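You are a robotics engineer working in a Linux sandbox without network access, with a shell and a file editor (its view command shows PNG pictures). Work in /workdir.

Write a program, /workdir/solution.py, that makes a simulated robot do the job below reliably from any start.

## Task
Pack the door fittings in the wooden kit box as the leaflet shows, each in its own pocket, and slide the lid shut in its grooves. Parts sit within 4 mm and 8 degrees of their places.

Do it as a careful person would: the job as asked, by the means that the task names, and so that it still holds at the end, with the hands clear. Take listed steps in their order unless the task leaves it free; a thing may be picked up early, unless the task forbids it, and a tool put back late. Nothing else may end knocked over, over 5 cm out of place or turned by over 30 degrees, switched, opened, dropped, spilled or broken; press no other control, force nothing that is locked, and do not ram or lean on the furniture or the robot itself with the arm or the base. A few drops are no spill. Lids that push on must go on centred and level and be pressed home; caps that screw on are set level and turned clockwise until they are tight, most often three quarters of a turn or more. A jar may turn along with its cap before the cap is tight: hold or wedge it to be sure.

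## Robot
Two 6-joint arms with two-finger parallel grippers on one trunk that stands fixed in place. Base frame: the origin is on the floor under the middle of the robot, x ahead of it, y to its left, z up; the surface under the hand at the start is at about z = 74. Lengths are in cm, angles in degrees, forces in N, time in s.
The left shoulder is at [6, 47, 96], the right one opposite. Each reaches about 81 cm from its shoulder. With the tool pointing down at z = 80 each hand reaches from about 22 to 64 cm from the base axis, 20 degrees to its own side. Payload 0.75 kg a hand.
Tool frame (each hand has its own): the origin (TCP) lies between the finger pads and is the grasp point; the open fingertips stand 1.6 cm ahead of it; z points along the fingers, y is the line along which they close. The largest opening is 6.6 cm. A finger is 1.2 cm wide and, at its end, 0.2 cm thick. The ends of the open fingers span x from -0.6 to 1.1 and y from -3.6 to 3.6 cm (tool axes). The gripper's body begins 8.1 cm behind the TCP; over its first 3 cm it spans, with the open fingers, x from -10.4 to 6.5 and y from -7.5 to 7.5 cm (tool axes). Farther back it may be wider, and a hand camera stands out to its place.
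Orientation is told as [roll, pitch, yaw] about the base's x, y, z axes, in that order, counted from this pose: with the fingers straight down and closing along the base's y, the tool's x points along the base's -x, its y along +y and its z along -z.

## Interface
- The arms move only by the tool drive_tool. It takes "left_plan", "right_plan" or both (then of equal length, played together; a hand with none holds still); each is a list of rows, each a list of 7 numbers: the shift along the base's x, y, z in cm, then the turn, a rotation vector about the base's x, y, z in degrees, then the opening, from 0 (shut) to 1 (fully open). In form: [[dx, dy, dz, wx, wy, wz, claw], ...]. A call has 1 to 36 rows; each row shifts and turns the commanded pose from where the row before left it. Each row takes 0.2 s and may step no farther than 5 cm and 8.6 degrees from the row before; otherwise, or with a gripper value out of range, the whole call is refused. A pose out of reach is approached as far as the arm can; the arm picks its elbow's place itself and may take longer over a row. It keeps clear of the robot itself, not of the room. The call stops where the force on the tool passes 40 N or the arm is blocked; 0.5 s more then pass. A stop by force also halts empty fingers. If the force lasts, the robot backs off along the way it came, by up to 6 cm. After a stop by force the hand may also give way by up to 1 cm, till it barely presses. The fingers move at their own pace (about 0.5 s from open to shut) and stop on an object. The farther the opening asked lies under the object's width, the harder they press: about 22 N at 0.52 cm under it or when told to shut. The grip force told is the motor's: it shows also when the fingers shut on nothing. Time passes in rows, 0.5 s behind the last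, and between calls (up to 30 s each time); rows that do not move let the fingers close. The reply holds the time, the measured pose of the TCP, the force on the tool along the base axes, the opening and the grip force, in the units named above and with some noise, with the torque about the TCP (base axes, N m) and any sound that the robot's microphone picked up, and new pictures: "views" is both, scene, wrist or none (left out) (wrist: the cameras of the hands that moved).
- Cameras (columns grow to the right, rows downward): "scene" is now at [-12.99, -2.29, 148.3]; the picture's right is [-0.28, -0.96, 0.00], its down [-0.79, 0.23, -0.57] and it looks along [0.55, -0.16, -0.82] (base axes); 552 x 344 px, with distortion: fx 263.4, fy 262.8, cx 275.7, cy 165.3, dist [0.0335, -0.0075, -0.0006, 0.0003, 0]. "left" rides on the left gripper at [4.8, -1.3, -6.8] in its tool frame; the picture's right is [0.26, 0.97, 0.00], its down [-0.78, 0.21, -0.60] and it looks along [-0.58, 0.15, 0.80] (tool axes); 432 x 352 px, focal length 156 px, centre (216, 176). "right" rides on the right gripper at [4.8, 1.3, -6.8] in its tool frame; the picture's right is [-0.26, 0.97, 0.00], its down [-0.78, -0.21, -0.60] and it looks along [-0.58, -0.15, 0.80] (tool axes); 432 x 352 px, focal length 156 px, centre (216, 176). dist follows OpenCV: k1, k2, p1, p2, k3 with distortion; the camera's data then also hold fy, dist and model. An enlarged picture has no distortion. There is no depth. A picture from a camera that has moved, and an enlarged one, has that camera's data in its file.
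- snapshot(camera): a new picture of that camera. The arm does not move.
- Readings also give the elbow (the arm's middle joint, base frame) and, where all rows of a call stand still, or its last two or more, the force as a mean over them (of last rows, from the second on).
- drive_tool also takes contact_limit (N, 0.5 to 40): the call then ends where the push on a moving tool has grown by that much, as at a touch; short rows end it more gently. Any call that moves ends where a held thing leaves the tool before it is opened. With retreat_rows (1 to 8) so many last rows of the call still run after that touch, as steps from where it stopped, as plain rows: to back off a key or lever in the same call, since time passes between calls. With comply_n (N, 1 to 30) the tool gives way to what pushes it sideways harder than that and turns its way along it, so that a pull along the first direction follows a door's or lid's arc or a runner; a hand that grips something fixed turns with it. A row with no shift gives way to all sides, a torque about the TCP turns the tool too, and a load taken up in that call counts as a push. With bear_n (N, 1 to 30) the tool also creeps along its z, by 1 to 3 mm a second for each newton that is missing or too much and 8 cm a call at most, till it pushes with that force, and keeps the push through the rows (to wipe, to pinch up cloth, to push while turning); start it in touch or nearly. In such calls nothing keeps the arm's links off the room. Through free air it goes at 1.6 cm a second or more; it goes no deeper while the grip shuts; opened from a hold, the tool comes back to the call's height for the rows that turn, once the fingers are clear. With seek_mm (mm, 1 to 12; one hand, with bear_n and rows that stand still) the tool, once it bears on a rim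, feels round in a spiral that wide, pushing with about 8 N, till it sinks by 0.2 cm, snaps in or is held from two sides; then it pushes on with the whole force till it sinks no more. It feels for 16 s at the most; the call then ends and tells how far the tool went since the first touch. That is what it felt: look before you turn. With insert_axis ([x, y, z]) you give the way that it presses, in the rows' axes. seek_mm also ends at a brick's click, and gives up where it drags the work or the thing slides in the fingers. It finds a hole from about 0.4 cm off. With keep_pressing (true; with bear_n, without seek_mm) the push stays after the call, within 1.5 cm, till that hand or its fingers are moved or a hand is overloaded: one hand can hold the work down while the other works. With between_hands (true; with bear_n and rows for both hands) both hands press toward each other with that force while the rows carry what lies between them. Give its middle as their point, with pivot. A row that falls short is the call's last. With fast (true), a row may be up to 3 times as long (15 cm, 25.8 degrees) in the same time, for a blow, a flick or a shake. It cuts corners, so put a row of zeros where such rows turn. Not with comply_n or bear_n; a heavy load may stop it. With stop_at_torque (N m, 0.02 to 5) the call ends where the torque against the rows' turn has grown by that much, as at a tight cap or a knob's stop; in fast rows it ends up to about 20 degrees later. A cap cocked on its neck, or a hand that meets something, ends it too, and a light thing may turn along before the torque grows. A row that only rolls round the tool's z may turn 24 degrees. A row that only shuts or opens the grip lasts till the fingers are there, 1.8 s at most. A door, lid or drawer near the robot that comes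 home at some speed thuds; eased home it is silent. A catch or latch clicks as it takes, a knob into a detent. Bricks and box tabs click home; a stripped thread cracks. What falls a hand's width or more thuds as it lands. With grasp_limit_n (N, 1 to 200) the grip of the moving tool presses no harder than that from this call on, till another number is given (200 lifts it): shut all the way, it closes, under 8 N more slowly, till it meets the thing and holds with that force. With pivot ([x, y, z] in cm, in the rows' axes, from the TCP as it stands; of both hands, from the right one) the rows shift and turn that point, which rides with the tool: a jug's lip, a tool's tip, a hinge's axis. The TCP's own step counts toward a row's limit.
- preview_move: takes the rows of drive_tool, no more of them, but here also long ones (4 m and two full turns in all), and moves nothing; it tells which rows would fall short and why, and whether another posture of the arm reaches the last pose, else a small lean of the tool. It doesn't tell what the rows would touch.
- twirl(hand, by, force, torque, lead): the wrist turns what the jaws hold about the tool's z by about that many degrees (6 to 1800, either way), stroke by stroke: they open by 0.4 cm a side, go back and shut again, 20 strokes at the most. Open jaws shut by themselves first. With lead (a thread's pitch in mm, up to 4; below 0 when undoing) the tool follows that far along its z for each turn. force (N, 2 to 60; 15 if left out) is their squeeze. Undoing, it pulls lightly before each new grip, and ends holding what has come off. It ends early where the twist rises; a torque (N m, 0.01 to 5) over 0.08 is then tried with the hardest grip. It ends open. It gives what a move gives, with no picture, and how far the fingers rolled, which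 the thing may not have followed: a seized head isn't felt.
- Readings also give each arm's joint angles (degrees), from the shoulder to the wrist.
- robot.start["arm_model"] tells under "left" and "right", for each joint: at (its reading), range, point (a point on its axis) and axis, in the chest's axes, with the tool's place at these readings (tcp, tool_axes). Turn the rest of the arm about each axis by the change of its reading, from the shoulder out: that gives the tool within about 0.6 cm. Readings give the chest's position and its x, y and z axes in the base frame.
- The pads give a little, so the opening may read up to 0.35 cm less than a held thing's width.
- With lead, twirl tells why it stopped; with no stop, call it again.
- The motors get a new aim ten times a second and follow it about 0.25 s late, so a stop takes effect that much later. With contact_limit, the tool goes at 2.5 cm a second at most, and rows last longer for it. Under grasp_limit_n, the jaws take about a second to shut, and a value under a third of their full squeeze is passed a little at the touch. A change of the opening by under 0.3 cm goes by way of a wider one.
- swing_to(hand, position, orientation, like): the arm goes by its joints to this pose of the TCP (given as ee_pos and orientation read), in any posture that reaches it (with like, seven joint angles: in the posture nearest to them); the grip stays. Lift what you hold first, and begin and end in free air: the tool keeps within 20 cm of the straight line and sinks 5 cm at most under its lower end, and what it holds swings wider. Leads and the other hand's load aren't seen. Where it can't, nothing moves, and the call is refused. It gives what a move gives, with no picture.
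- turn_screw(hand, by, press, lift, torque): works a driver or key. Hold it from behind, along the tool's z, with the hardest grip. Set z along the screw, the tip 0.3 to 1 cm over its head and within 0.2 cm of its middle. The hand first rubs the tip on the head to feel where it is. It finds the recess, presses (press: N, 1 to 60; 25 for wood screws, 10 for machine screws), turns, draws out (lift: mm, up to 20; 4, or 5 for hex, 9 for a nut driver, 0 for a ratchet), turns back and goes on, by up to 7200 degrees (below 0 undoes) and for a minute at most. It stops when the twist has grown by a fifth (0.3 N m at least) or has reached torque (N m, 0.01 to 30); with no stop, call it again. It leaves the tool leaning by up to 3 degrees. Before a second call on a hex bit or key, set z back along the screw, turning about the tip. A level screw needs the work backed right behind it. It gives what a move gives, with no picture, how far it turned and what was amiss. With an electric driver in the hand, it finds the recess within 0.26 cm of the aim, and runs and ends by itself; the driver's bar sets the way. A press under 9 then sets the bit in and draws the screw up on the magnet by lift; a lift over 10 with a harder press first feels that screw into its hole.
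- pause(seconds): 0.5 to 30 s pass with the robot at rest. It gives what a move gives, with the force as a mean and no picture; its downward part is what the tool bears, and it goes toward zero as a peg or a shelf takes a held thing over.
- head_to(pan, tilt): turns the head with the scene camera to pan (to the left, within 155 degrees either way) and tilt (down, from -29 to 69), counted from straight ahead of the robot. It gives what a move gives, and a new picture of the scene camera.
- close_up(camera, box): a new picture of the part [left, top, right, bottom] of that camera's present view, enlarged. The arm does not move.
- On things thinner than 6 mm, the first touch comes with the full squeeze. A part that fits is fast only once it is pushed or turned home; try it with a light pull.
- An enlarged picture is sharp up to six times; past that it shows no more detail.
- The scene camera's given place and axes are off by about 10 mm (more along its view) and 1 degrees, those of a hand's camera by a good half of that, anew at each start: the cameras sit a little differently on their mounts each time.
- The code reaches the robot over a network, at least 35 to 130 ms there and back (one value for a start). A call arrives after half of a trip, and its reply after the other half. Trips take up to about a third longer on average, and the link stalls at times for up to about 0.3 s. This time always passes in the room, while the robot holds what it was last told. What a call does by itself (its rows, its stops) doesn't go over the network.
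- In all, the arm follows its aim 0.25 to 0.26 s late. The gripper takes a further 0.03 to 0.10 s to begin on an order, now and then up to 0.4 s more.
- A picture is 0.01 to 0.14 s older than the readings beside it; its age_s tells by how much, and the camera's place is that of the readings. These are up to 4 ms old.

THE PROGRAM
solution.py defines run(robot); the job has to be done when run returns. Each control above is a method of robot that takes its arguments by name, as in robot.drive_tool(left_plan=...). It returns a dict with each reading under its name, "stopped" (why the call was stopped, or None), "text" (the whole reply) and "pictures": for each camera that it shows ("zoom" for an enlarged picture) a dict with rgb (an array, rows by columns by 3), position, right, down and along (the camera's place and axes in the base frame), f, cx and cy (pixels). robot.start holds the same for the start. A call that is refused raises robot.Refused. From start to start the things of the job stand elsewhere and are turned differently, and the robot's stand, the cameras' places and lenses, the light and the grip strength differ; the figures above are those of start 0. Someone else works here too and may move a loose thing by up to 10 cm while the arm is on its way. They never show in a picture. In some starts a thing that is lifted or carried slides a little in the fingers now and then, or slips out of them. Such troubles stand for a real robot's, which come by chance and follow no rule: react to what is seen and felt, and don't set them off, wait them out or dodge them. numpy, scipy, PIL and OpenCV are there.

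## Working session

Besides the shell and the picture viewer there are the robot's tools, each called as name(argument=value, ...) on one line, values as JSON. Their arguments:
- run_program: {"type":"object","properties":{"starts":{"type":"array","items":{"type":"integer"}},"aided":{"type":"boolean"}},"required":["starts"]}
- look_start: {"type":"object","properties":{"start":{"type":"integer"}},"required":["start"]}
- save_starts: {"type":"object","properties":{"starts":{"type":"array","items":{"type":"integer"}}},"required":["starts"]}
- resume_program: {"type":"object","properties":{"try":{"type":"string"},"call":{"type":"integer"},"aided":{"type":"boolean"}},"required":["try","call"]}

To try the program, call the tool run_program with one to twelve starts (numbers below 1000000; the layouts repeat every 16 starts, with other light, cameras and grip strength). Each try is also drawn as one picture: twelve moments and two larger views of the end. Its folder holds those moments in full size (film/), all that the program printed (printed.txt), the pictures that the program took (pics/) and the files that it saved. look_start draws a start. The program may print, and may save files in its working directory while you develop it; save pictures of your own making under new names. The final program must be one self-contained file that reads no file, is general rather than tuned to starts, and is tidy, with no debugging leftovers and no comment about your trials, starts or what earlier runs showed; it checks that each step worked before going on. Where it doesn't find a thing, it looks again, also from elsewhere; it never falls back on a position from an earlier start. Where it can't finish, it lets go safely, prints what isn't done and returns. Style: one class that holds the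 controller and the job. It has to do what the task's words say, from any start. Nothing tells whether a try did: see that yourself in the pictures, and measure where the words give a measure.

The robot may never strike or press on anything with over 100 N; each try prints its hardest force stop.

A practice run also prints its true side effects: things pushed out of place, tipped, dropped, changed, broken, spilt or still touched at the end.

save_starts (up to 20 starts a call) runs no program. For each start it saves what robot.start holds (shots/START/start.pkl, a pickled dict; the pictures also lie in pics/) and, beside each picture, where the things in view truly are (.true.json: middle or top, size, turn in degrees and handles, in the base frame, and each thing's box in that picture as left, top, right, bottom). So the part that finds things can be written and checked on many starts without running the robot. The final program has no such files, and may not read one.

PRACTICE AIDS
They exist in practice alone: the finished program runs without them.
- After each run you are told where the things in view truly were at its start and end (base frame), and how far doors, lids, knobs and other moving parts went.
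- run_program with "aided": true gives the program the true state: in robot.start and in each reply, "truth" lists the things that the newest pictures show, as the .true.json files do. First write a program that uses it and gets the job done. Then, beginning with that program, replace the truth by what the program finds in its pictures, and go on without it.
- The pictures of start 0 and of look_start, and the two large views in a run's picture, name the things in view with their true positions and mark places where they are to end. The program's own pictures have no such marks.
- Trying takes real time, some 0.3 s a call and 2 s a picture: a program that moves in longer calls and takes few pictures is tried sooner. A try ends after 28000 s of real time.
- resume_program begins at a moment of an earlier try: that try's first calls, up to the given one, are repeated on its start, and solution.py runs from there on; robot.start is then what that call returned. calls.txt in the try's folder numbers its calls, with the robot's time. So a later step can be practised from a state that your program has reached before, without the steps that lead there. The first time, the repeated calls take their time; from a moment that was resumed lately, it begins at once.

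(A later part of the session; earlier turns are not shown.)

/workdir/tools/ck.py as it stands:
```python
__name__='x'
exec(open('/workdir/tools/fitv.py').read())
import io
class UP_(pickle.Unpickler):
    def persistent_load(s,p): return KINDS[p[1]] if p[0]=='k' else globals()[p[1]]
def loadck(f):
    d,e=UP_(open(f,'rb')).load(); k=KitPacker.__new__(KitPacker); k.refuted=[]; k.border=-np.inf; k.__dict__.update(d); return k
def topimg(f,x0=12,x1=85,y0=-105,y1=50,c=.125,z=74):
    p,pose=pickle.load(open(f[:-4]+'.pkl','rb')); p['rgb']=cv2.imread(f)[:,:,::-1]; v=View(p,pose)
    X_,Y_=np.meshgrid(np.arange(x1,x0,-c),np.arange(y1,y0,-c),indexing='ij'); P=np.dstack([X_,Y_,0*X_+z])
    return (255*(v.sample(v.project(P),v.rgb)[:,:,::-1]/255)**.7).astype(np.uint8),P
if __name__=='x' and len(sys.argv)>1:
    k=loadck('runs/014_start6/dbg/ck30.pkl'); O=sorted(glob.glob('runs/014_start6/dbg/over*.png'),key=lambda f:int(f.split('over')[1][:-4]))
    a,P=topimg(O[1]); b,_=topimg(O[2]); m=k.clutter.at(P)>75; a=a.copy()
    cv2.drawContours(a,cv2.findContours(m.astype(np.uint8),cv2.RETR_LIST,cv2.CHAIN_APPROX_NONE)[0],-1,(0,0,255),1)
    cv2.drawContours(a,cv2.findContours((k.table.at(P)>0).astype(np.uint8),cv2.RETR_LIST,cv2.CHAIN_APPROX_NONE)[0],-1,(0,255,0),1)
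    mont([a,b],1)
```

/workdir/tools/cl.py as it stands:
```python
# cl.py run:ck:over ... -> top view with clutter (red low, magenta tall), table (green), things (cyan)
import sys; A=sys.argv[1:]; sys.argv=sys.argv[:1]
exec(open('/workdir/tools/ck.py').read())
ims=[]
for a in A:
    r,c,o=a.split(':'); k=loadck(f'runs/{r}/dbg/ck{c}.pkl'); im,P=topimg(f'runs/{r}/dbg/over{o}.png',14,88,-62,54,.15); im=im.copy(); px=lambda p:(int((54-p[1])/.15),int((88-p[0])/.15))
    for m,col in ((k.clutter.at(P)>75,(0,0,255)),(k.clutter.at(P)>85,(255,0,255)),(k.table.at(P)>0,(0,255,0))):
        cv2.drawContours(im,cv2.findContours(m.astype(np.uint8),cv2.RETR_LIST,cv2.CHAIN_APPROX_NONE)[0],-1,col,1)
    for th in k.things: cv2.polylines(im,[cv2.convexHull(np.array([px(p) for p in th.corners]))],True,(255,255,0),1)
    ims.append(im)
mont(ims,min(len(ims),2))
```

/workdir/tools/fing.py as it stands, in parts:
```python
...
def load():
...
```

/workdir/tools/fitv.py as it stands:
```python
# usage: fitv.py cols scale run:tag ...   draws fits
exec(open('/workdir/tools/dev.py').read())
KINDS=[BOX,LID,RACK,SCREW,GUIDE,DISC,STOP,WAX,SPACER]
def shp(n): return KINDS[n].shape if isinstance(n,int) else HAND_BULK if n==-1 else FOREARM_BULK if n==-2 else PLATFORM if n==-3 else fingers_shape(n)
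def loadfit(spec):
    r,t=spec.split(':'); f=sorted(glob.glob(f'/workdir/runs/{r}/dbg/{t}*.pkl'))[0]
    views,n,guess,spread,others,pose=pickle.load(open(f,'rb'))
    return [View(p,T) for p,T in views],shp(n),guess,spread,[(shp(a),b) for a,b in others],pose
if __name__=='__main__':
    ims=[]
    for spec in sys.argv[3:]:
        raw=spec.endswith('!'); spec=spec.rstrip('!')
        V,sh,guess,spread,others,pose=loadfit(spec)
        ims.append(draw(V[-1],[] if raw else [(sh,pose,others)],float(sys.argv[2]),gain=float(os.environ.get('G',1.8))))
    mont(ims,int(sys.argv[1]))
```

```bash
cd /workdir && sed -i 's/14,88,-62,54,.15/14,88,-100,54,.2/; s/(54-p\[1\])\/.15/(54-p[1])\/.2/; s/(88-p\[0\])\/.15/(88-p[0])\/.2/' tools/cl.py && ls runs/030_start38/dbg | grep -E "^(ck|over).*pkl" | tr '\n' ' ' | sed 's/.pkl//g' | cut -c1-400; python3 tools/cl.py 030_start23:33:33 030_start29:33:33 030_start29:178:178 030_start38:63:63
```

```text
ck113 ck130 ck147 ck164 ck191 ck224 ck236 ck246 ck256 ck266 ck276 ck286 ck296 ck306 ck316 ck326 ck336 ck346 ck356 ck366 ck376 ck386 ck396 ck406 ck416 ck426 ck436 ck446 ck456 ck466 ck476 ck486 ck497 ck507 ck517 ck527 ck537 ck547 ck557 ck567 ck577 ck587 ck597 ck63 over113 over224 over236 over246 over256 over266 over276 over286 over296 over306 over316 over326 over33 over336 over346 over356 over366 ovTraceback (most recent call last):
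  File "/workdir/tools/cl.py", line 6, in <module>
    r,c,o=a.split(':'); k=loadck(f'runs/{r}/dbg/ck{c}.pkl'); im,P=topimg(f'runs/{r}/dbg/over{o}.png',14,88,-100,54,.2); im=im.copy(); px=lambda p:(int((54-p[1])/.2),int((88-p[0])/.2))
                          ~~~~~~^^^^^^^^^^^^^^^^^^^^^^^^^^^
  File "<string>", line 7, in loadck
  File "<string>", line 5, in persistent_load
KeyError: 'Loud'
```

View /tmp/a.png

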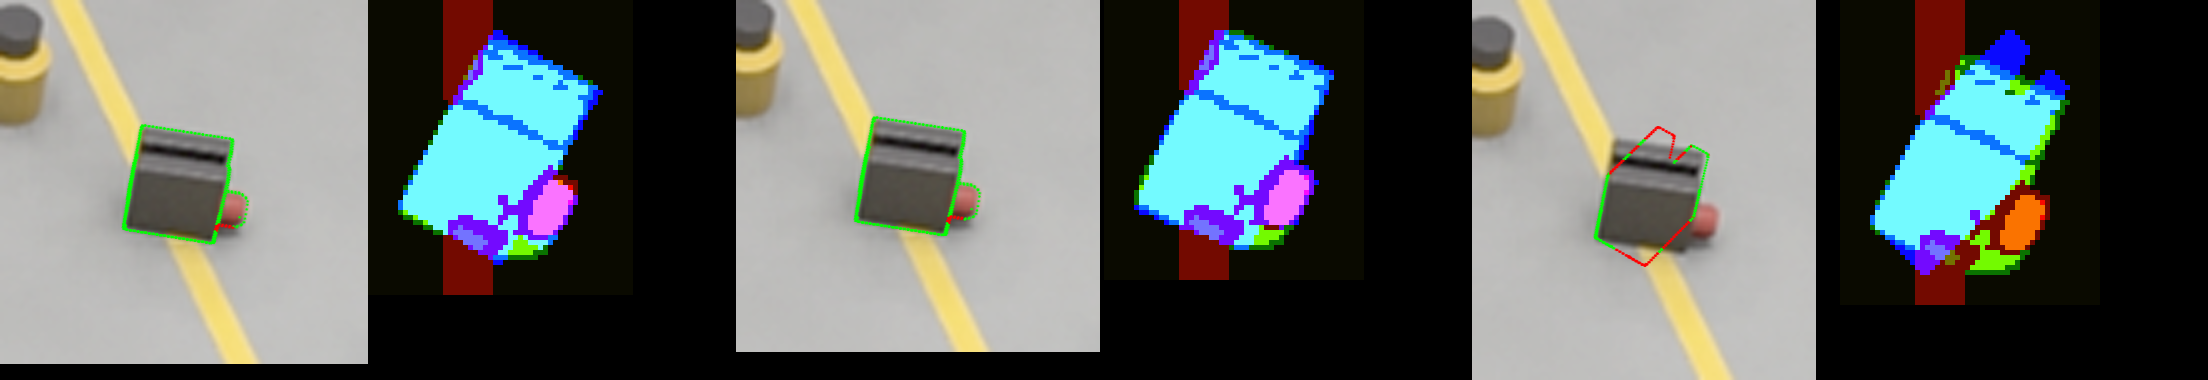

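```bash
cd /workdir && sed -i 's/^import io$/import io\nclass Loud(list): pass/' tools/ck.py && python3 tools/cl.py 030_start23:33:33 030_start29:33:33 030_start29:178:178 030_start38:63:63
```

```text
(no output)
```

View /tmp/a.png

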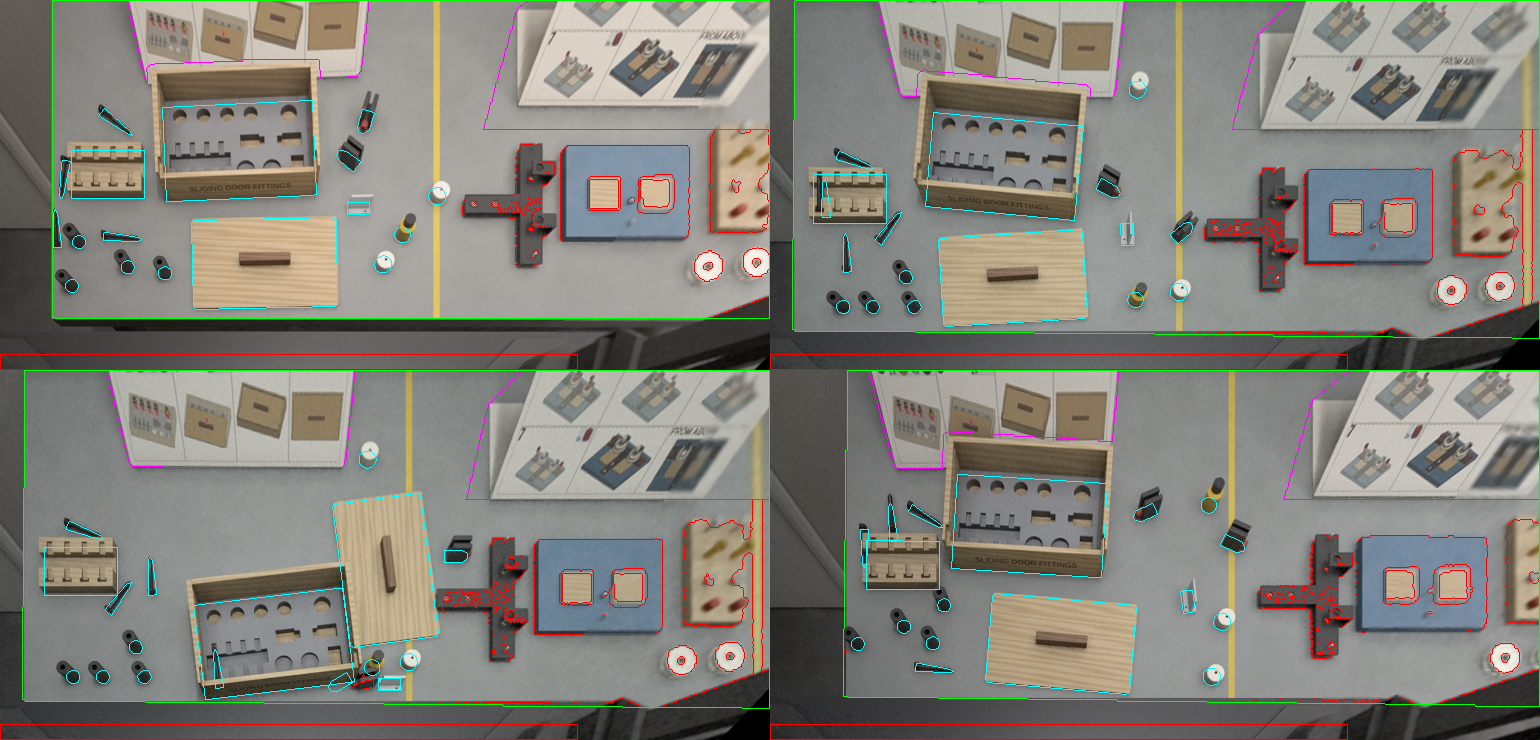

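```bash
cd /workdir && cat > tools/tr.py <<'E'
# tr.py run name [thr] : true track of a thing through the calls
import pickle,sys,numpy as np
L=pickle.load(open(f'/workdir/runs/{sys.argv[1]}/dbg/log.pkl','rb')); last=None; thr=float(sys.argv[3]) if len(sys.argv)>3 else .5
for n,name,kw,r in L:
    for t in r.get('truth') or []:
        if sys.argv[2] in t['name']:
            v=np.r_[t['centre'],t['yaw']/4,t['tilt']/4]
            if last is None or np.abs(v-last).max()>thr:
                s='left' if 'left_plan' in kw else 'right'
                print(n,name,t['centre'],t['yaw'],t['tilt'],'|',s,r.get(s+'_ee_pos'),r.get(s+'_opening'),r.get(s+'_wrist_force')); last=v
E
python3 tools/tr.py 030_start29 box | head -12; echo; python3 tools/tr.py 030_start38 box | head -14; echo; python3 tools/tr.py 030_start23 lid; echo;  python3 tools/tr.py 029_start22 box | head; grep -h lid_spot runs/026_start7/out.txt runs/028_start6/out.txt | head -3
```

```text
1 drive_tool [54.8, 6.8, 77.4] -95.0 0 | left [19.94, 48.19, 105.89] 6.6 [7.4, -1.0, 6.0]
90 drive_tool [34.8, 4.8, 77.4] -89.0 0 | left [25.73, 3.85, 79.46] 0.88 [7.6, -13.1, -4.1]
163 drive_tool [33.2, -0.9, 77.4] -83.0 0 | left [32.0, 13.92, 83.91] 0.82 [11.2, -9.7, -3.6]
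285 drive_tool [35.5, 2.3, 77.4] -95.0 0 | right [26.81, 3.69, 79.12] 0.88 [-5.4, -13.2, 3.0]

1 drive_tool [54.5, -0.3, 77.4] -93.0 0 | left [20.03, 48.01, 105.88] 6.61 [8.1, 0.0, 4.8]
25 drive_tool [56.1, 2.3, 77.4] -93.0 0 | right [-3.17, -85.41, 103.21] 6.61 [-1.4, -7.5, -1.4]
104 drive_tool [34.3, -1.0, 77.4] -89.0 0 | left [25.69, 0.61, 79.31] 0.87 [10.2, -12.8, -3.1]
204 drive_tool [33.7, -1.2, 77.4] -92.0 0 | right [26.04, -11.34, 80.44] 0.5 [12.0, 3.5, 16.0]
209 drive_tool [32.4, -1.0, 77.4] -94.0 0 | right [24.38, -10.78, 80.68] 0.5 [4.6, 8.5, -8.6]
213 drive_tool [29.7, -0.7, 77.4] -100.0 0 | right [20.78, -9.72, 82.56] 0.5 [16.1, 5.8, -2.8]

1 drive_tool [35.6, 1.2, 75.2] -89.0 0 | left [20.08, 48.01, 105.96] 6.59 [7.7, -0.7, 5.1]
38 drive_tool [30.4, -69.4, 85.5] -90.0 0 | right [30.54, -70.15, 86.65] 1.56 [9.5, -10.2, -5.4]
39 drive_tool [30.2, -69.6, 76.1] -90.0 4 | right [30.29, -70.42, 77.19] 1.56 [-2.0, -0.1, 21.5]

1 drive_tool [54.5, -0.3, 77.4] -93.0 0 | left [20.0, 47.88, 105.81] 6.6 [7.7, -0.9, 5.0]
61 drive_tool [34.2, -0.8, 77.4] -91.0 0 | right [25.7, -1.95, 79.48] 0.87 [8.9, 11.1, 0.3]
196 drive_tool [33.4, -1.1, 77.5] -94.0 0 | right [25.4, -11.0, 80.36] 0.51 [12.8, 5.3, 13.3]
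198 drive_tool [32.0, -1.1, 77.4] -98.0 0 | right [23.8, -10.67, 80.39] 0.51 [5.2, -9.5, 13.4]
[32 99]   lid_spot [ 30.  -69.5] -90 inland 6.0 room 1.0
[32 102]   lid_spot [ 28. -36.] -90 inland 6.2 room 1.5
[41 137]   lid_spot [ 28. -36.] -90 inland 6.2 room 1.5
```

```bash
cd /workdir && sed -n '/^\[191 /,/^\[22[4-9] /p' runs/030_start38/out.txt | cut -c1-170 | head -32; python3 - <<'E'
import pickle
L=pickle.load(open('runs/030_start38/dbg/log.pkl','rb'))
for n,name,kw,r in L[191:214]:
    if name=='drive_tool': print(n,len(kw.get('right_plan',[])),r.get('right_ee_pos'),r.get('right_orientation'),r.get('right_wrist_force'),r.get('right_opening'),[(t['centre'],t['yaw'],t['tilt']) for t in r.get('truth',[]) if 'guide' in t['name']])
E
```

```text
[191 524]     fit 191_970_screw 0.86 136 [ 0.05 -0.08 -0.03  0.   -0.28  0.18]
[191 524]   sits True [ 0.08  0.05 -0.03] 0
[191 524]   inspect coach screw seated True TRUE [0.04 0.1  0.  ] yaw 0 tilt 0
[191 524] CK 191 pack
[194 538]     fit 194_971_guide 0.70 157 [-0.07 -0.01  0.16  0.07 -0.73 -0.37]
[195 542]   settle miss(tool) [-0.06  0.15 -0.03] [ 0.08 -0.08 -0.39]
[196 542]   grip floor guide at [ 29.93 -22.    75.7 ] right cost 1.2 tilt 0 final True op 2.2->0.53 held-plan [-0.11  0.   -0.    0.   -0.04  0.  ]
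[198 553]     fit 198_972_box 0.91 823 [ 0.09 -0.05  0.17  0.13  0.4  -0.01]
[199 553]     fit 199_973_guide 0.56 96 [ 0.05 -0.02 -0.   -0.37 -0.27 -0.23]
[199 553]     fit 199_974_guide 0.57 94 [ 0.07 -0.01  0.02 -0.75  0.51 -0.31]
[200 556]     fit 200_975_box 0.92 471 [-0.03 -0.01  0.1   0.22  0.36  0.08]
[201 556]     fit 201_976_guide 0.56 101 [ 0.01  0.01  0.03 -0.12 -0.22 -0.08]
[201 556]     fit 201_977_guide 0.60 111 [-0.01  0.01  0.03 -0.32 -1.3  -0.1 ]
[205 585]   sink guide False 4 hover [-0.46 -0.23] end [ -4.93   2.93   1.84  24.38  -9.85 -85.22] rim 1.35 lift 0.0 [0.23, -0.04, -0.01] Fz 20.6 tilt 23
[207 587]     fit 207_978_box 0.37 190 [-0.9   0.12 -0.28  0.1  -0.83 -0.36]
[207 587] TROUBLE the box is not where it was in ['insert', 'aim_at', 'find_box', 'sight']
[211 590]     fit 211_979_guide 0.50 69 [ 0.   -0.07  0.   -1.34 -0.16 -0.67]
[211 590]     fit 211_980_guide 0.55 68 [ 0.07 -0.03 -0.11 -4.49 -1.35 -2.  ]
[216 596]   set_down [ 51.38 -18.88  75.7 ] 0
[224 610]   search box lacking 0
192 0 [-3.25, -85.5, 104.09] [4.2, 0.3, -104.6] [0.3, -0.1, 0.0] 2.32 [([29.3, -21.9, 75.7], 180.0, 0)]
193 34 [29.05, -22.66, 82.03] [-3.6, 0.7, -93.1] [0.3, 0.4, 5.5] 6.61 [([29.3, -21.9, 75.7], 180.0, 0)]
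195 11 [29.14, -22.69, 78.35] [-2.2, 0.6, -93.3] [-0.5, 1.9, 4.5] 2.16 [([29.3, -21.9, 75.7], 180.0, 0)]
196 2 [29.19, -22.65, 78.37] [-2.0, 0.7, -93.6] [1.6, 2.0, 0.4] 0.53 [([29.2, -21.9, 75.7], 180.0, 1)]
197 36 [29.55, -14.73, 86.63] [2.8, -2.7, 131.4] [-7.1, -10.0, -1.1] 0.53 [([29.8, -14.5, 83.9], 43.0, 1)]
198 9 [29.4, -13.12, 86.76] [-0.1, -3.5, 178.2] [-8.2, -10.7, -1.1] 0.53 [([29.8, -12.7, 84.0], 90.0, 1)]
200 11 [29.5, -13.57, 80.73] [-1.0, -4.2, 178.5] [1.0, 0.2, 3.7] 0.53 [([29.7, -13.1, 78.0], 91.0, 1)]
202 36 [29.31, -13.34, 80.68] [-2.9, -2.4, -133.6] [-6.5, -9.8, 0.6] 0.53 [([29.5, -12.7, 78.0], 139.0, 1)]
203 36 [27.59, -12.04, 80.41] [7.3, 0.3, -115.6] [10.4, 8.4, 5.0] 0.53 [([28.0, -11.1, 77.9], 157.0, 11)]
204 36 [26.04, -11.34, 80.44] [17.3, 5.5, -94.9] [12.0, 3.5, 16.0] 0.5 [([26.3, -9.7, 78.2], 177.0, 20)]
205 24 [25.77, -11.23, 80.45] [20.1, 7.3, -88.1] [12.1, 0.8, 20.6] 0.5 [([25.9, -9.4, 78.3], -177.0, 23)]
206 36 [25.77, -11.23, 80.45] [20.1, 7.4, -88.1] [12.7, 0.0, 20.1] 0.5 [([25.9, -9.4, 78.3], -177.0, 23)]
207 7 [25.76, -11.23, 80.45] [20.1, 7.4, -88.1] [12.0, 0.2, 20.5] 0.5 [([25.9, -9.4, 78.3], -177.0, 23)]
208 0 [25.75, -11.23, 80.44] [20.1, 7.4, -88.1] [12.0, 1.4, 19.9] 0.5 [([25.9, -9.4, 78.3], -177.0, 23)]
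209 6 [24.38, -10.78, 80.68] [19.6, 7.2, -87.0] [4.6, 8.5, -8.6] 0.5 [([24.5, -9.0, 78.5], -176.0, 22)]
210 15 [24.15, -10.85, 81.71] [20.1, 7.3, -86.9] [6.3, 11.2, -8.5] 0.53 [([24.3, -9.0, 79.5], -176.0, 23)]
212 18 [24.34, -10.99, 81.64] [20.4, 7.4, -86.8] [4.3, 10.7, -5.6] 0.53 [([24.5, -9.2, 79.5], -176.0, 23)]
213 36 [20.78, -9.72, 82.56] [26.1, 7.8, -86.1] [16.1, 5.8, -2.8] 0.5 [([20.9, -7.7, 80.5], -177.0, 29)]
214 1 [20.75, -9.71, 82.58] [26.2, 7.8, -86.1] [14.4, 8.4, -3.4] 0.5 [([20.9, -7.7, 80.5], -177.0, 29)]
```

```bash
cd /workdir && python3 - <<'E'
import pickle
L=pickle.load(open('runs/030_start38/dbg/log.pkl','rb'))
for n,name,kw,r in L[235:239]:
    s='left' if 'left_plan' in kw else 'right'
    if name=='drive_tool': print(n,s,len(kw.get(s+'_plan',[])),r.get(s+'_ee_pos'),r.get(s+'_orientation'),r.get(s+'_wrist_force'),r.get(s+'_opening'))
E
grep -E "^\[23[5-8] " runs/030_start38/out.txt | cut -c1-200; grep -E "sink|grip|TROUBLE|sits|drag|free_up" runs/030_start17/out.txt | sed -n '/^\[1[0-9][0-9] /,/^\[44[0-9] /p' | cut -c1-185 | sed 's/rim 0.71 lift/l/; s/coach //; s/held-plan.*//' | head -64
```

```text
237 left 22 [21.41, 1.69, 85.87] [-1.0, 2.0, -100.1] [-5.0, 14.0, 1.5] 6.61
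238 left 13 [21.13, 1.45, 85.03] [-0.5, 1.2, -100.4] [1.0, -1.0, 4.1] 2.18
239 left 1 [21.14, 1.49, 85.01] [-0.5, 1.3, -100.5] [-0.2, -2.0, -1.1] 2.18
[236 647]   search box lacking 0
[236 647]   search lid lacking 0
[236 647] stock lid:0.8 spacer:0.6 spacer:0.9 stop:0.6 pot:0.7 disc:0.8 disc:0.9 spacer:0.7 spacer:0.7 stop:0.6 box:0.6 lacking [('floor guide', 1)]
[236 647]   recover 
[236 647] CK 236 pack
[237 669]     fit 237_1163_box 0.91 817 [-0.13  0.12 -0.03  0.   -0.13  0.02]
[238 672]   settle miss(tool) [0.17 0.07 5.74] [0.32 0.16 0.14]
[238 672] TROUBLE the fingers do not get round the box in ['shift_box', 'take', 'g', 'grip']
[100 286]   sits True [-0.11 -0.09 -0.18] 0
[104 291]   sits True [ 0.06 -0.1  -0.02] 0
[113 322]   grip screw at [49.41 32.15 74.59] left cost 15.1 tilt 29 final True op 1.6->0.82 
[120 339]   sink screw False 3 hover [-0.07  0.15] end [ 0.32 -0.45  0.5  -0.52 -1.22 -0.57] l 0.0 [0.18, 0.0] Fz 3.9 tilt 3
[125 347]   sink screw False 3 hover [0.12 0.14] end [ 0.03 -0.47  0.5  -1.21 -1.15 -0.77] l 0.0 [0.63, 0.01] Fz 4.1 tilt 2
[130 356]   sink screw True 3 hover [ 0.23 -0.32] end [-0.2  -0.08  0.15  0.36  0.27 -0.66] l 0.0 [0.2, 0.12] Fz 6.7 tilt 8
[132 357]   sits False [0.34 0.31 0.78] 9
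[134 360] TROUBLE the screw lies badly in the fingers in ['pack', 'pack', 'insert', 'aim_at']
[154 397]   grip screw at [51.49  8.   74.59] left cost 19.7 tilt 21 final False op 1.9->0.82 
[167 430]   grip screw at [50.95 -0.21 74.59] right cost 5.7 tilt 15 final True op 1.9->0.82 
[175 450]   sink screw False 3 hover [-0.24 -0.25] end [ 0.74  0.76  0.53  1.16 -0.6   0.63] l 0.0 [0.12, 0.0] Fz 6.9 tilt 5
[180 458]   sink screw False 3 hover [-0.    0.08] end [ 0.45  0.19  0.42  0.44 -0.41 -0.62] l 0.0 [0.32, 0.0] Fz 5.5 tilt 8
[185 468]   sink screw True 3 hover [-0.06 -0.1 ] end [ 0.39  0.43  0.2   0.27 -0.15  0.2 ] l 0.0 [0.35, 0.12] Fz 4.8 tilt 7
[187 468]   sits True [0.13 0.08 0.18] 0
[191 473]   sits True [-0.06 -0.09  0.08] 0
[199 500]   grip screw at [61.57 12.73 74.59] left cost 17.1 tilt 27 final False op 2.5->0.82 
[211 536] TROUBLE the fingers do not get round the screw in ['pack', 'take', 'g', 'grip']
[227 574]   grip screw at [51.47  0.07 74.59] right cost 4.5 tilt 24 final True op 1.9->0.82 
[234 589]   sink screw False 3 hover [-0.35 -0.12] end [ 0.26  0.45  0.49  0.66 -0.76  0.83] l 0.0 [0.12, 0.0] Fz 8.7 tilt 8
[239 598]   sink screw False 3 hover [-0.07 -0.43] end [ 0.32  0.67  0.65  0.07 -0.39  0.19] l 0.0 [0.12, 0.0] Fz 7.5 tilt 7
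[244 607]   sink screw False 3 hover [-0.29 -0.06] end [ 0.3   0.34  0.47  1.03 -0.6  -0.03] l 0.0 [0.19, 0.01] Fz 8.2 tilt 9
[249 616]   sink screw False 3 hover [-0.08 -0.02] end [ 0.43  0.19  0.5   0.2  -0.32  0.08] l 0.0 [0.13, -0.02] Fz 5.1 tilt 10
[254 624]   sink screw False 3 hover [ 0.06 -0.23] end [ 0.42  0.4   0.49  0.41 -1.06  0.36] l 0.0 [0.12, -0.01] Fz 6.7 tilt 10
[259 633]   sink screw False 3 hover [-0.31 -0.27] end [ 0.6   0.41  0.48  0.65 -1.02  0.93] l 0.0 [0.16, -0.01] Fz 6.9 tilt 10
[259 633] TROUBLE the screw does not find its pocket in ['persist', 'pack', 'pack', 'insert']
[280 686]   grip screw at [28.82 -1.95 76.63] right cost 9.6 tilt 19 final True op 1.6->0.82 
[287 701]   sink screw False 3 hover [-0.25 -0.19] end [ 0.37  0.3   0.57  0.9  -0.44  0.48] l 0.0 [0.18, 0.01] Fz 4.3 tilt 22
[292 710]   sink screw False 3 hover [-0.16  0.01] end [ 0.41  0.22  0.5   0.97 -0.07  0.13] l 0.0 [0.3, 0.03] Fz 3.3 tilt 20
[297 718]   sink screw False 3 hover [-0.05 -0.06] end [ 0.45  0.23  0.31  0.08 -0.39 -0.1 ] l 0.0 [0.29, 0.02] Fz 6.0 tilt 21
[302 727]   sink screw True 3 hover [0.01 0.04] end [ 0.2   0.12  0.28  0.11 -1.11 -0.4 ] l 0.0 [0.13, -0.02] Fz 7.4 tilt 21
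[304 728]   sits True [ 0.17 -0.11  0.39] 2
[308 732]   sits True [-0.06 -0.15  0.17] 7
[314 753]   grip screw at [62.46 20.06 74.59] left cost 12.6 tilt 17 final False op 2.5->0.82 
[325 773]   grip screw at [42.49 26.71 74.59] left cost 4.2 tilt 15 final True op 1.9->0.82 
[333 792]   sink screw False 3 hover [-0.25  0.19] end [ 0.36 -0.31  0.41 -1.28 -0.58  0.05] l 0.0 [0.16, 0.11] Fz 4.7 tilt 4
[338 800]   sink screw False 3 hover [-0.03  0.33] end [ 0.21 -0.79  0.54 -1.05 -0.18  0.24] l 0.0 [0.15, -0.17] Fz 2.9 tilt 5
[343 809]   sink screw True 3 hover [ 0.27 -0.24] end [-0.14  0.05  0.05 -0.3   0.33  0.45] l 0.0 [0.44, 0.15] Fz 2.5 tilt 9
[345 810]   sits False [0.03 0.68 0.01] 7
[347 813] TROUBLE the screw lies badly in the fingers in ['pack', 'pack', 'insert', 'aim_at']
[367 849]   grip screw at [51.19  7.98 74.59] left cost 4.8 tilt 16 final True op 1.9->0.82 
[374 862]   sink screw True 3 hover [-0.07  0.02] end [ 0.08 -0.2   0.1  -0.14 -0.33 -0.22] l 0.0 [0.72, 0.2] Fz 3.3 tilt 0
[376 863]   sits True [-0.07  0.02 -0.01] 0
[380 868]   sits True [-0.07  0.   -0.07] 0
[383 882] TROUBLE the floor guide is not where it was in ['pack', 'take', 'examine', 'sight']
[397 914]   grip floor guide at [ 58.92 -21.98  75.7 ] right cost 16.4 tilt 19 final False op 2.2->0.55 
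[408 942]   grip floor guide at [47.93 -1.7  75.7 ] left cost 6.6 tilt 19 final True op 1.8->0.55 
[413 953]   sink guide False 1 hover [-0.07 -0.15] end [ 0.25 -0.06  1.45 -0.39 -0.55 -0.4 ] rim 1.35 lift 0.0 [] Fz 3.8 tilt 0
[416 957]   sink guide False 1 hover [0.01 0.06] end [ 0.11 -0.09  1.42 -0.2  -0.28 -0.2 ] rim 1.35 lift 0.0 [] Fz 10.0 tilt 1
[419 961]   sink guide False 1 hover [-0.02  0.07] end [ 0.15  0.    1.35 -0.39 -0.19 -0.02] rim 1.35 lift 0.0 [] Fz 8.4 tilt 2
[422 965]   sink guide False 1 hover [-0.03  0.1 ] end [ 0.22 -0.08  1.43 -0.6  -0.26 -0.02] rim 1.35 lift 0.0 [] Fz 7.6 tilt 1
[425 970]   sink guide False 1 hover [ 0.18 -0.02] end [ 0.09 -0.1   1.44 -0.44 -0.01 -0.2 ] rim 1.35 lift 0.0 [] Fz 6.0 tilt 0
[428 974]   sink guide False 1 hover [-0.14 -0.07] end [ 0.28 -0.07  1.55 -0.2  -0.41 -0.06] rim 1.35 lift 0.0 [] Fz 2.3 tilt 1
[431 979]   sink guide False 1 hover [-0.14 -0.13] end [ 0.48 -0.05  1.46 -0.38 -0.49  0.07] rim 1.35 lift 0.0 [] Fz 5.1 tilt 1
[434 983]   sink guide False 1 hover [0.1  0.23] end [ 0.18 -0.13  1.42 -0.13 -0.04 -0.48] rim 1.35 lift 0.0 [] Fz 7.4 tilt 0
[437 987]   sink guide False 1 hover [0.04 0.02] end [ 0.04 -0.07  1.31 -0.19  0.16  0.11] rim 1.35 lift 0.0 [] Fz 8.5 tilt 3
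[440 992]   sink guide False 1 hover [ 0.19 -0.01] end [ 0.23 -0.27  1.5  -0.78 -0.53 -0.07] rim 1.35 lift 0.0 [] Fz 6.5 tilt 2
```

```bash
cd /workdir && grep -E "^\[30[4-8] " runs/030_start17/out.txt | cut -c1-150; grep -E "inspect coach" -B3 runs/030_start23/out.txt | cut -c1-150 | tail -15; grep -E "^\[(338|648) .*screw" runs/030_start23/out.txt runs/030_start17/out.txt | cut -c1-170
```

```text
[304 728]     fit 304_404_screw 0.68 95 [-0.04 -0.01 -0.03 -0.    0.49 -0.26]
[304 728]     fit 304_405_screw 0.79 110 [-0.12  0.05  0.12  0.01  3.01 -1.49]
[304 728]   sits True [ 0.17 -0.11  0.39] 2
[307 732]     fit 307_406_box 0.97 535 [-0.01 -0.03  0.11 -0.16  0.02 -0.02]
[308 732]     fit 308_407_screw 0.54 64 [-0.01 -0.1   0.03  0.   -0.12 -0.57]
[308 732]     fit 308_408_screw 0.75 83 [ 0.15 -0.06  0.17 -0.22  7.07 -2.46]
[308 732]   sits True [-0.06 -0.15  0.17] 7
[308 732]   inspect coach screw seated True TRUE [-0.11 -0.23  0.3 ] yaw 1 tilt 7
[308 732] CK 308 pack
--
[89 258]     fit 089_294_box 0.96 857 [-0.06  0.01  0.11  0.01  0.09 -0.14]
[90 258]     fit 090_295_screw 0.78 136 [-0.11 -0.09  0.01  0.   -0.32 -0.3 ]
[90 258]   sits True [ 0.09 -0.11  0.01] 0
[90 258]   inspect coach screw seated True TRUE [0.04 0.1  0.  ] yaw 0 tilt 2
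--
[117 313]     fit 117_331_box 0.94 841 [-0.    0.01  0.11  0.04  0.14  0.  ]
[118 313]     fit 118_332_screw 0.77 80 [-0.11 -0.02 -0.08 -0.01  0.6   0.42]
[118 313]   sits True [ 0.02 -0.11 -0.08] 0
[118 313]   inspect coach screw seated True TRUE [ 0.03 -0.15  0.3 ] yaw 1 tilt 7
--
[135 345]     fit 135_345_box 0.95 722 [0.   0.01 0.16 0.07 0.13 0.09]
[136 345]     fit 136_346_screw 0.81 125 [-0.03 -0.08 -0.07  0.01 -0.86  0.17]
[136 345]   sits True [ 0.08 -0.03 -0.07] 0
[136 345]   inspect coach screw seated True TRUE [ 0.03 -0.1   0.  ] yaw 0 tilt 0
runs/030_start23/out.txt:[338 702]     fit 338_524_screw 0.92 125 [-0.03 -0.07 -0.02  0.01 -0.09  0.  ]
runs/030_start23/out.txt:[338 702]     fit 338_526_screw 0.95 111 [-0.04  0.07 -0.    0.02 -0.1   0.09]
runs/030_start23/out.txt:[338 702]     fit 338_528_screw 0.98 103 [ 0.02 -0.07  0.01  0.04 -0.03 -0.09]
runs/030_start23/out.txt:[338 702]     fit 338_534_screw 0.85 107 [-0.04 -0.07 -0.03  0.02 -0.    0.01]
runs/030_start23/out.txt:[338 702]   check_packing empty 0 TRUE-OFF ['coach screw [-0.06 -0.07  0.  ] tilt 28', 'coach screw [ 0.14 -0.16  0.3 ] tilt 7']
runs/030_start17/out.txt:[338 800]   sink screw False 3 hover [-0.03  0.33] end [ 0.21 -0.79  0.54 -1.05 -0.18  0.24] rim 0.71 lift 0.0 [0.15, -0.17] Fz 2.9 tilt 5
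runs/030_start17/out.txt:[648 1354]     fit 648_677_screw 0.79 117 [-0.   -0.05  0.01 -0.02 -0.16 -0.12]
runs/030_start17/out.txt:[648 1354]     fit 648_685_screw 0.76 101 [-0.02 -0.05 -0.01 -0.01  0.01  0.14]
runs/030_start17/out.txt:[648 1354]     fit 648_687_screw 0.74 101 [-0.03 -0.02 -0.01 -0.01 -0.03  0.29]
runs/030_start17/out.txt:[648 1354]     fit 648_688_screw 0.71 105 [ 0.01  0.07 -0.   -0.01 -0.03 -0.2 ]
runs/030_start17/out.txt:[648 1354]   check_packing empty 0 TRUE-OFF ['coach screw [-0.01 -0.22  0.  ] tilt 30', 'coach screw [ 0.09 -0.39  0.3 ] tilt 7']
```

```bash
cd /workdir; wc -l src/*.py
```

```text
   127 src/a_geometry.py
   122 src/b_shapes.py
   227 src/c_things.py
   231 src/d_vision.py
   183 src/e_arm.py
   111 src/f_planning.py
   252 src/g_finding.py
   171 src/h_control.py
   136 src/i_survey.py
   406 src/j_handling.py
   241 src/k_job.py
   108 src/l_closing.py
     8 src/z_run.py
  2323 total
```

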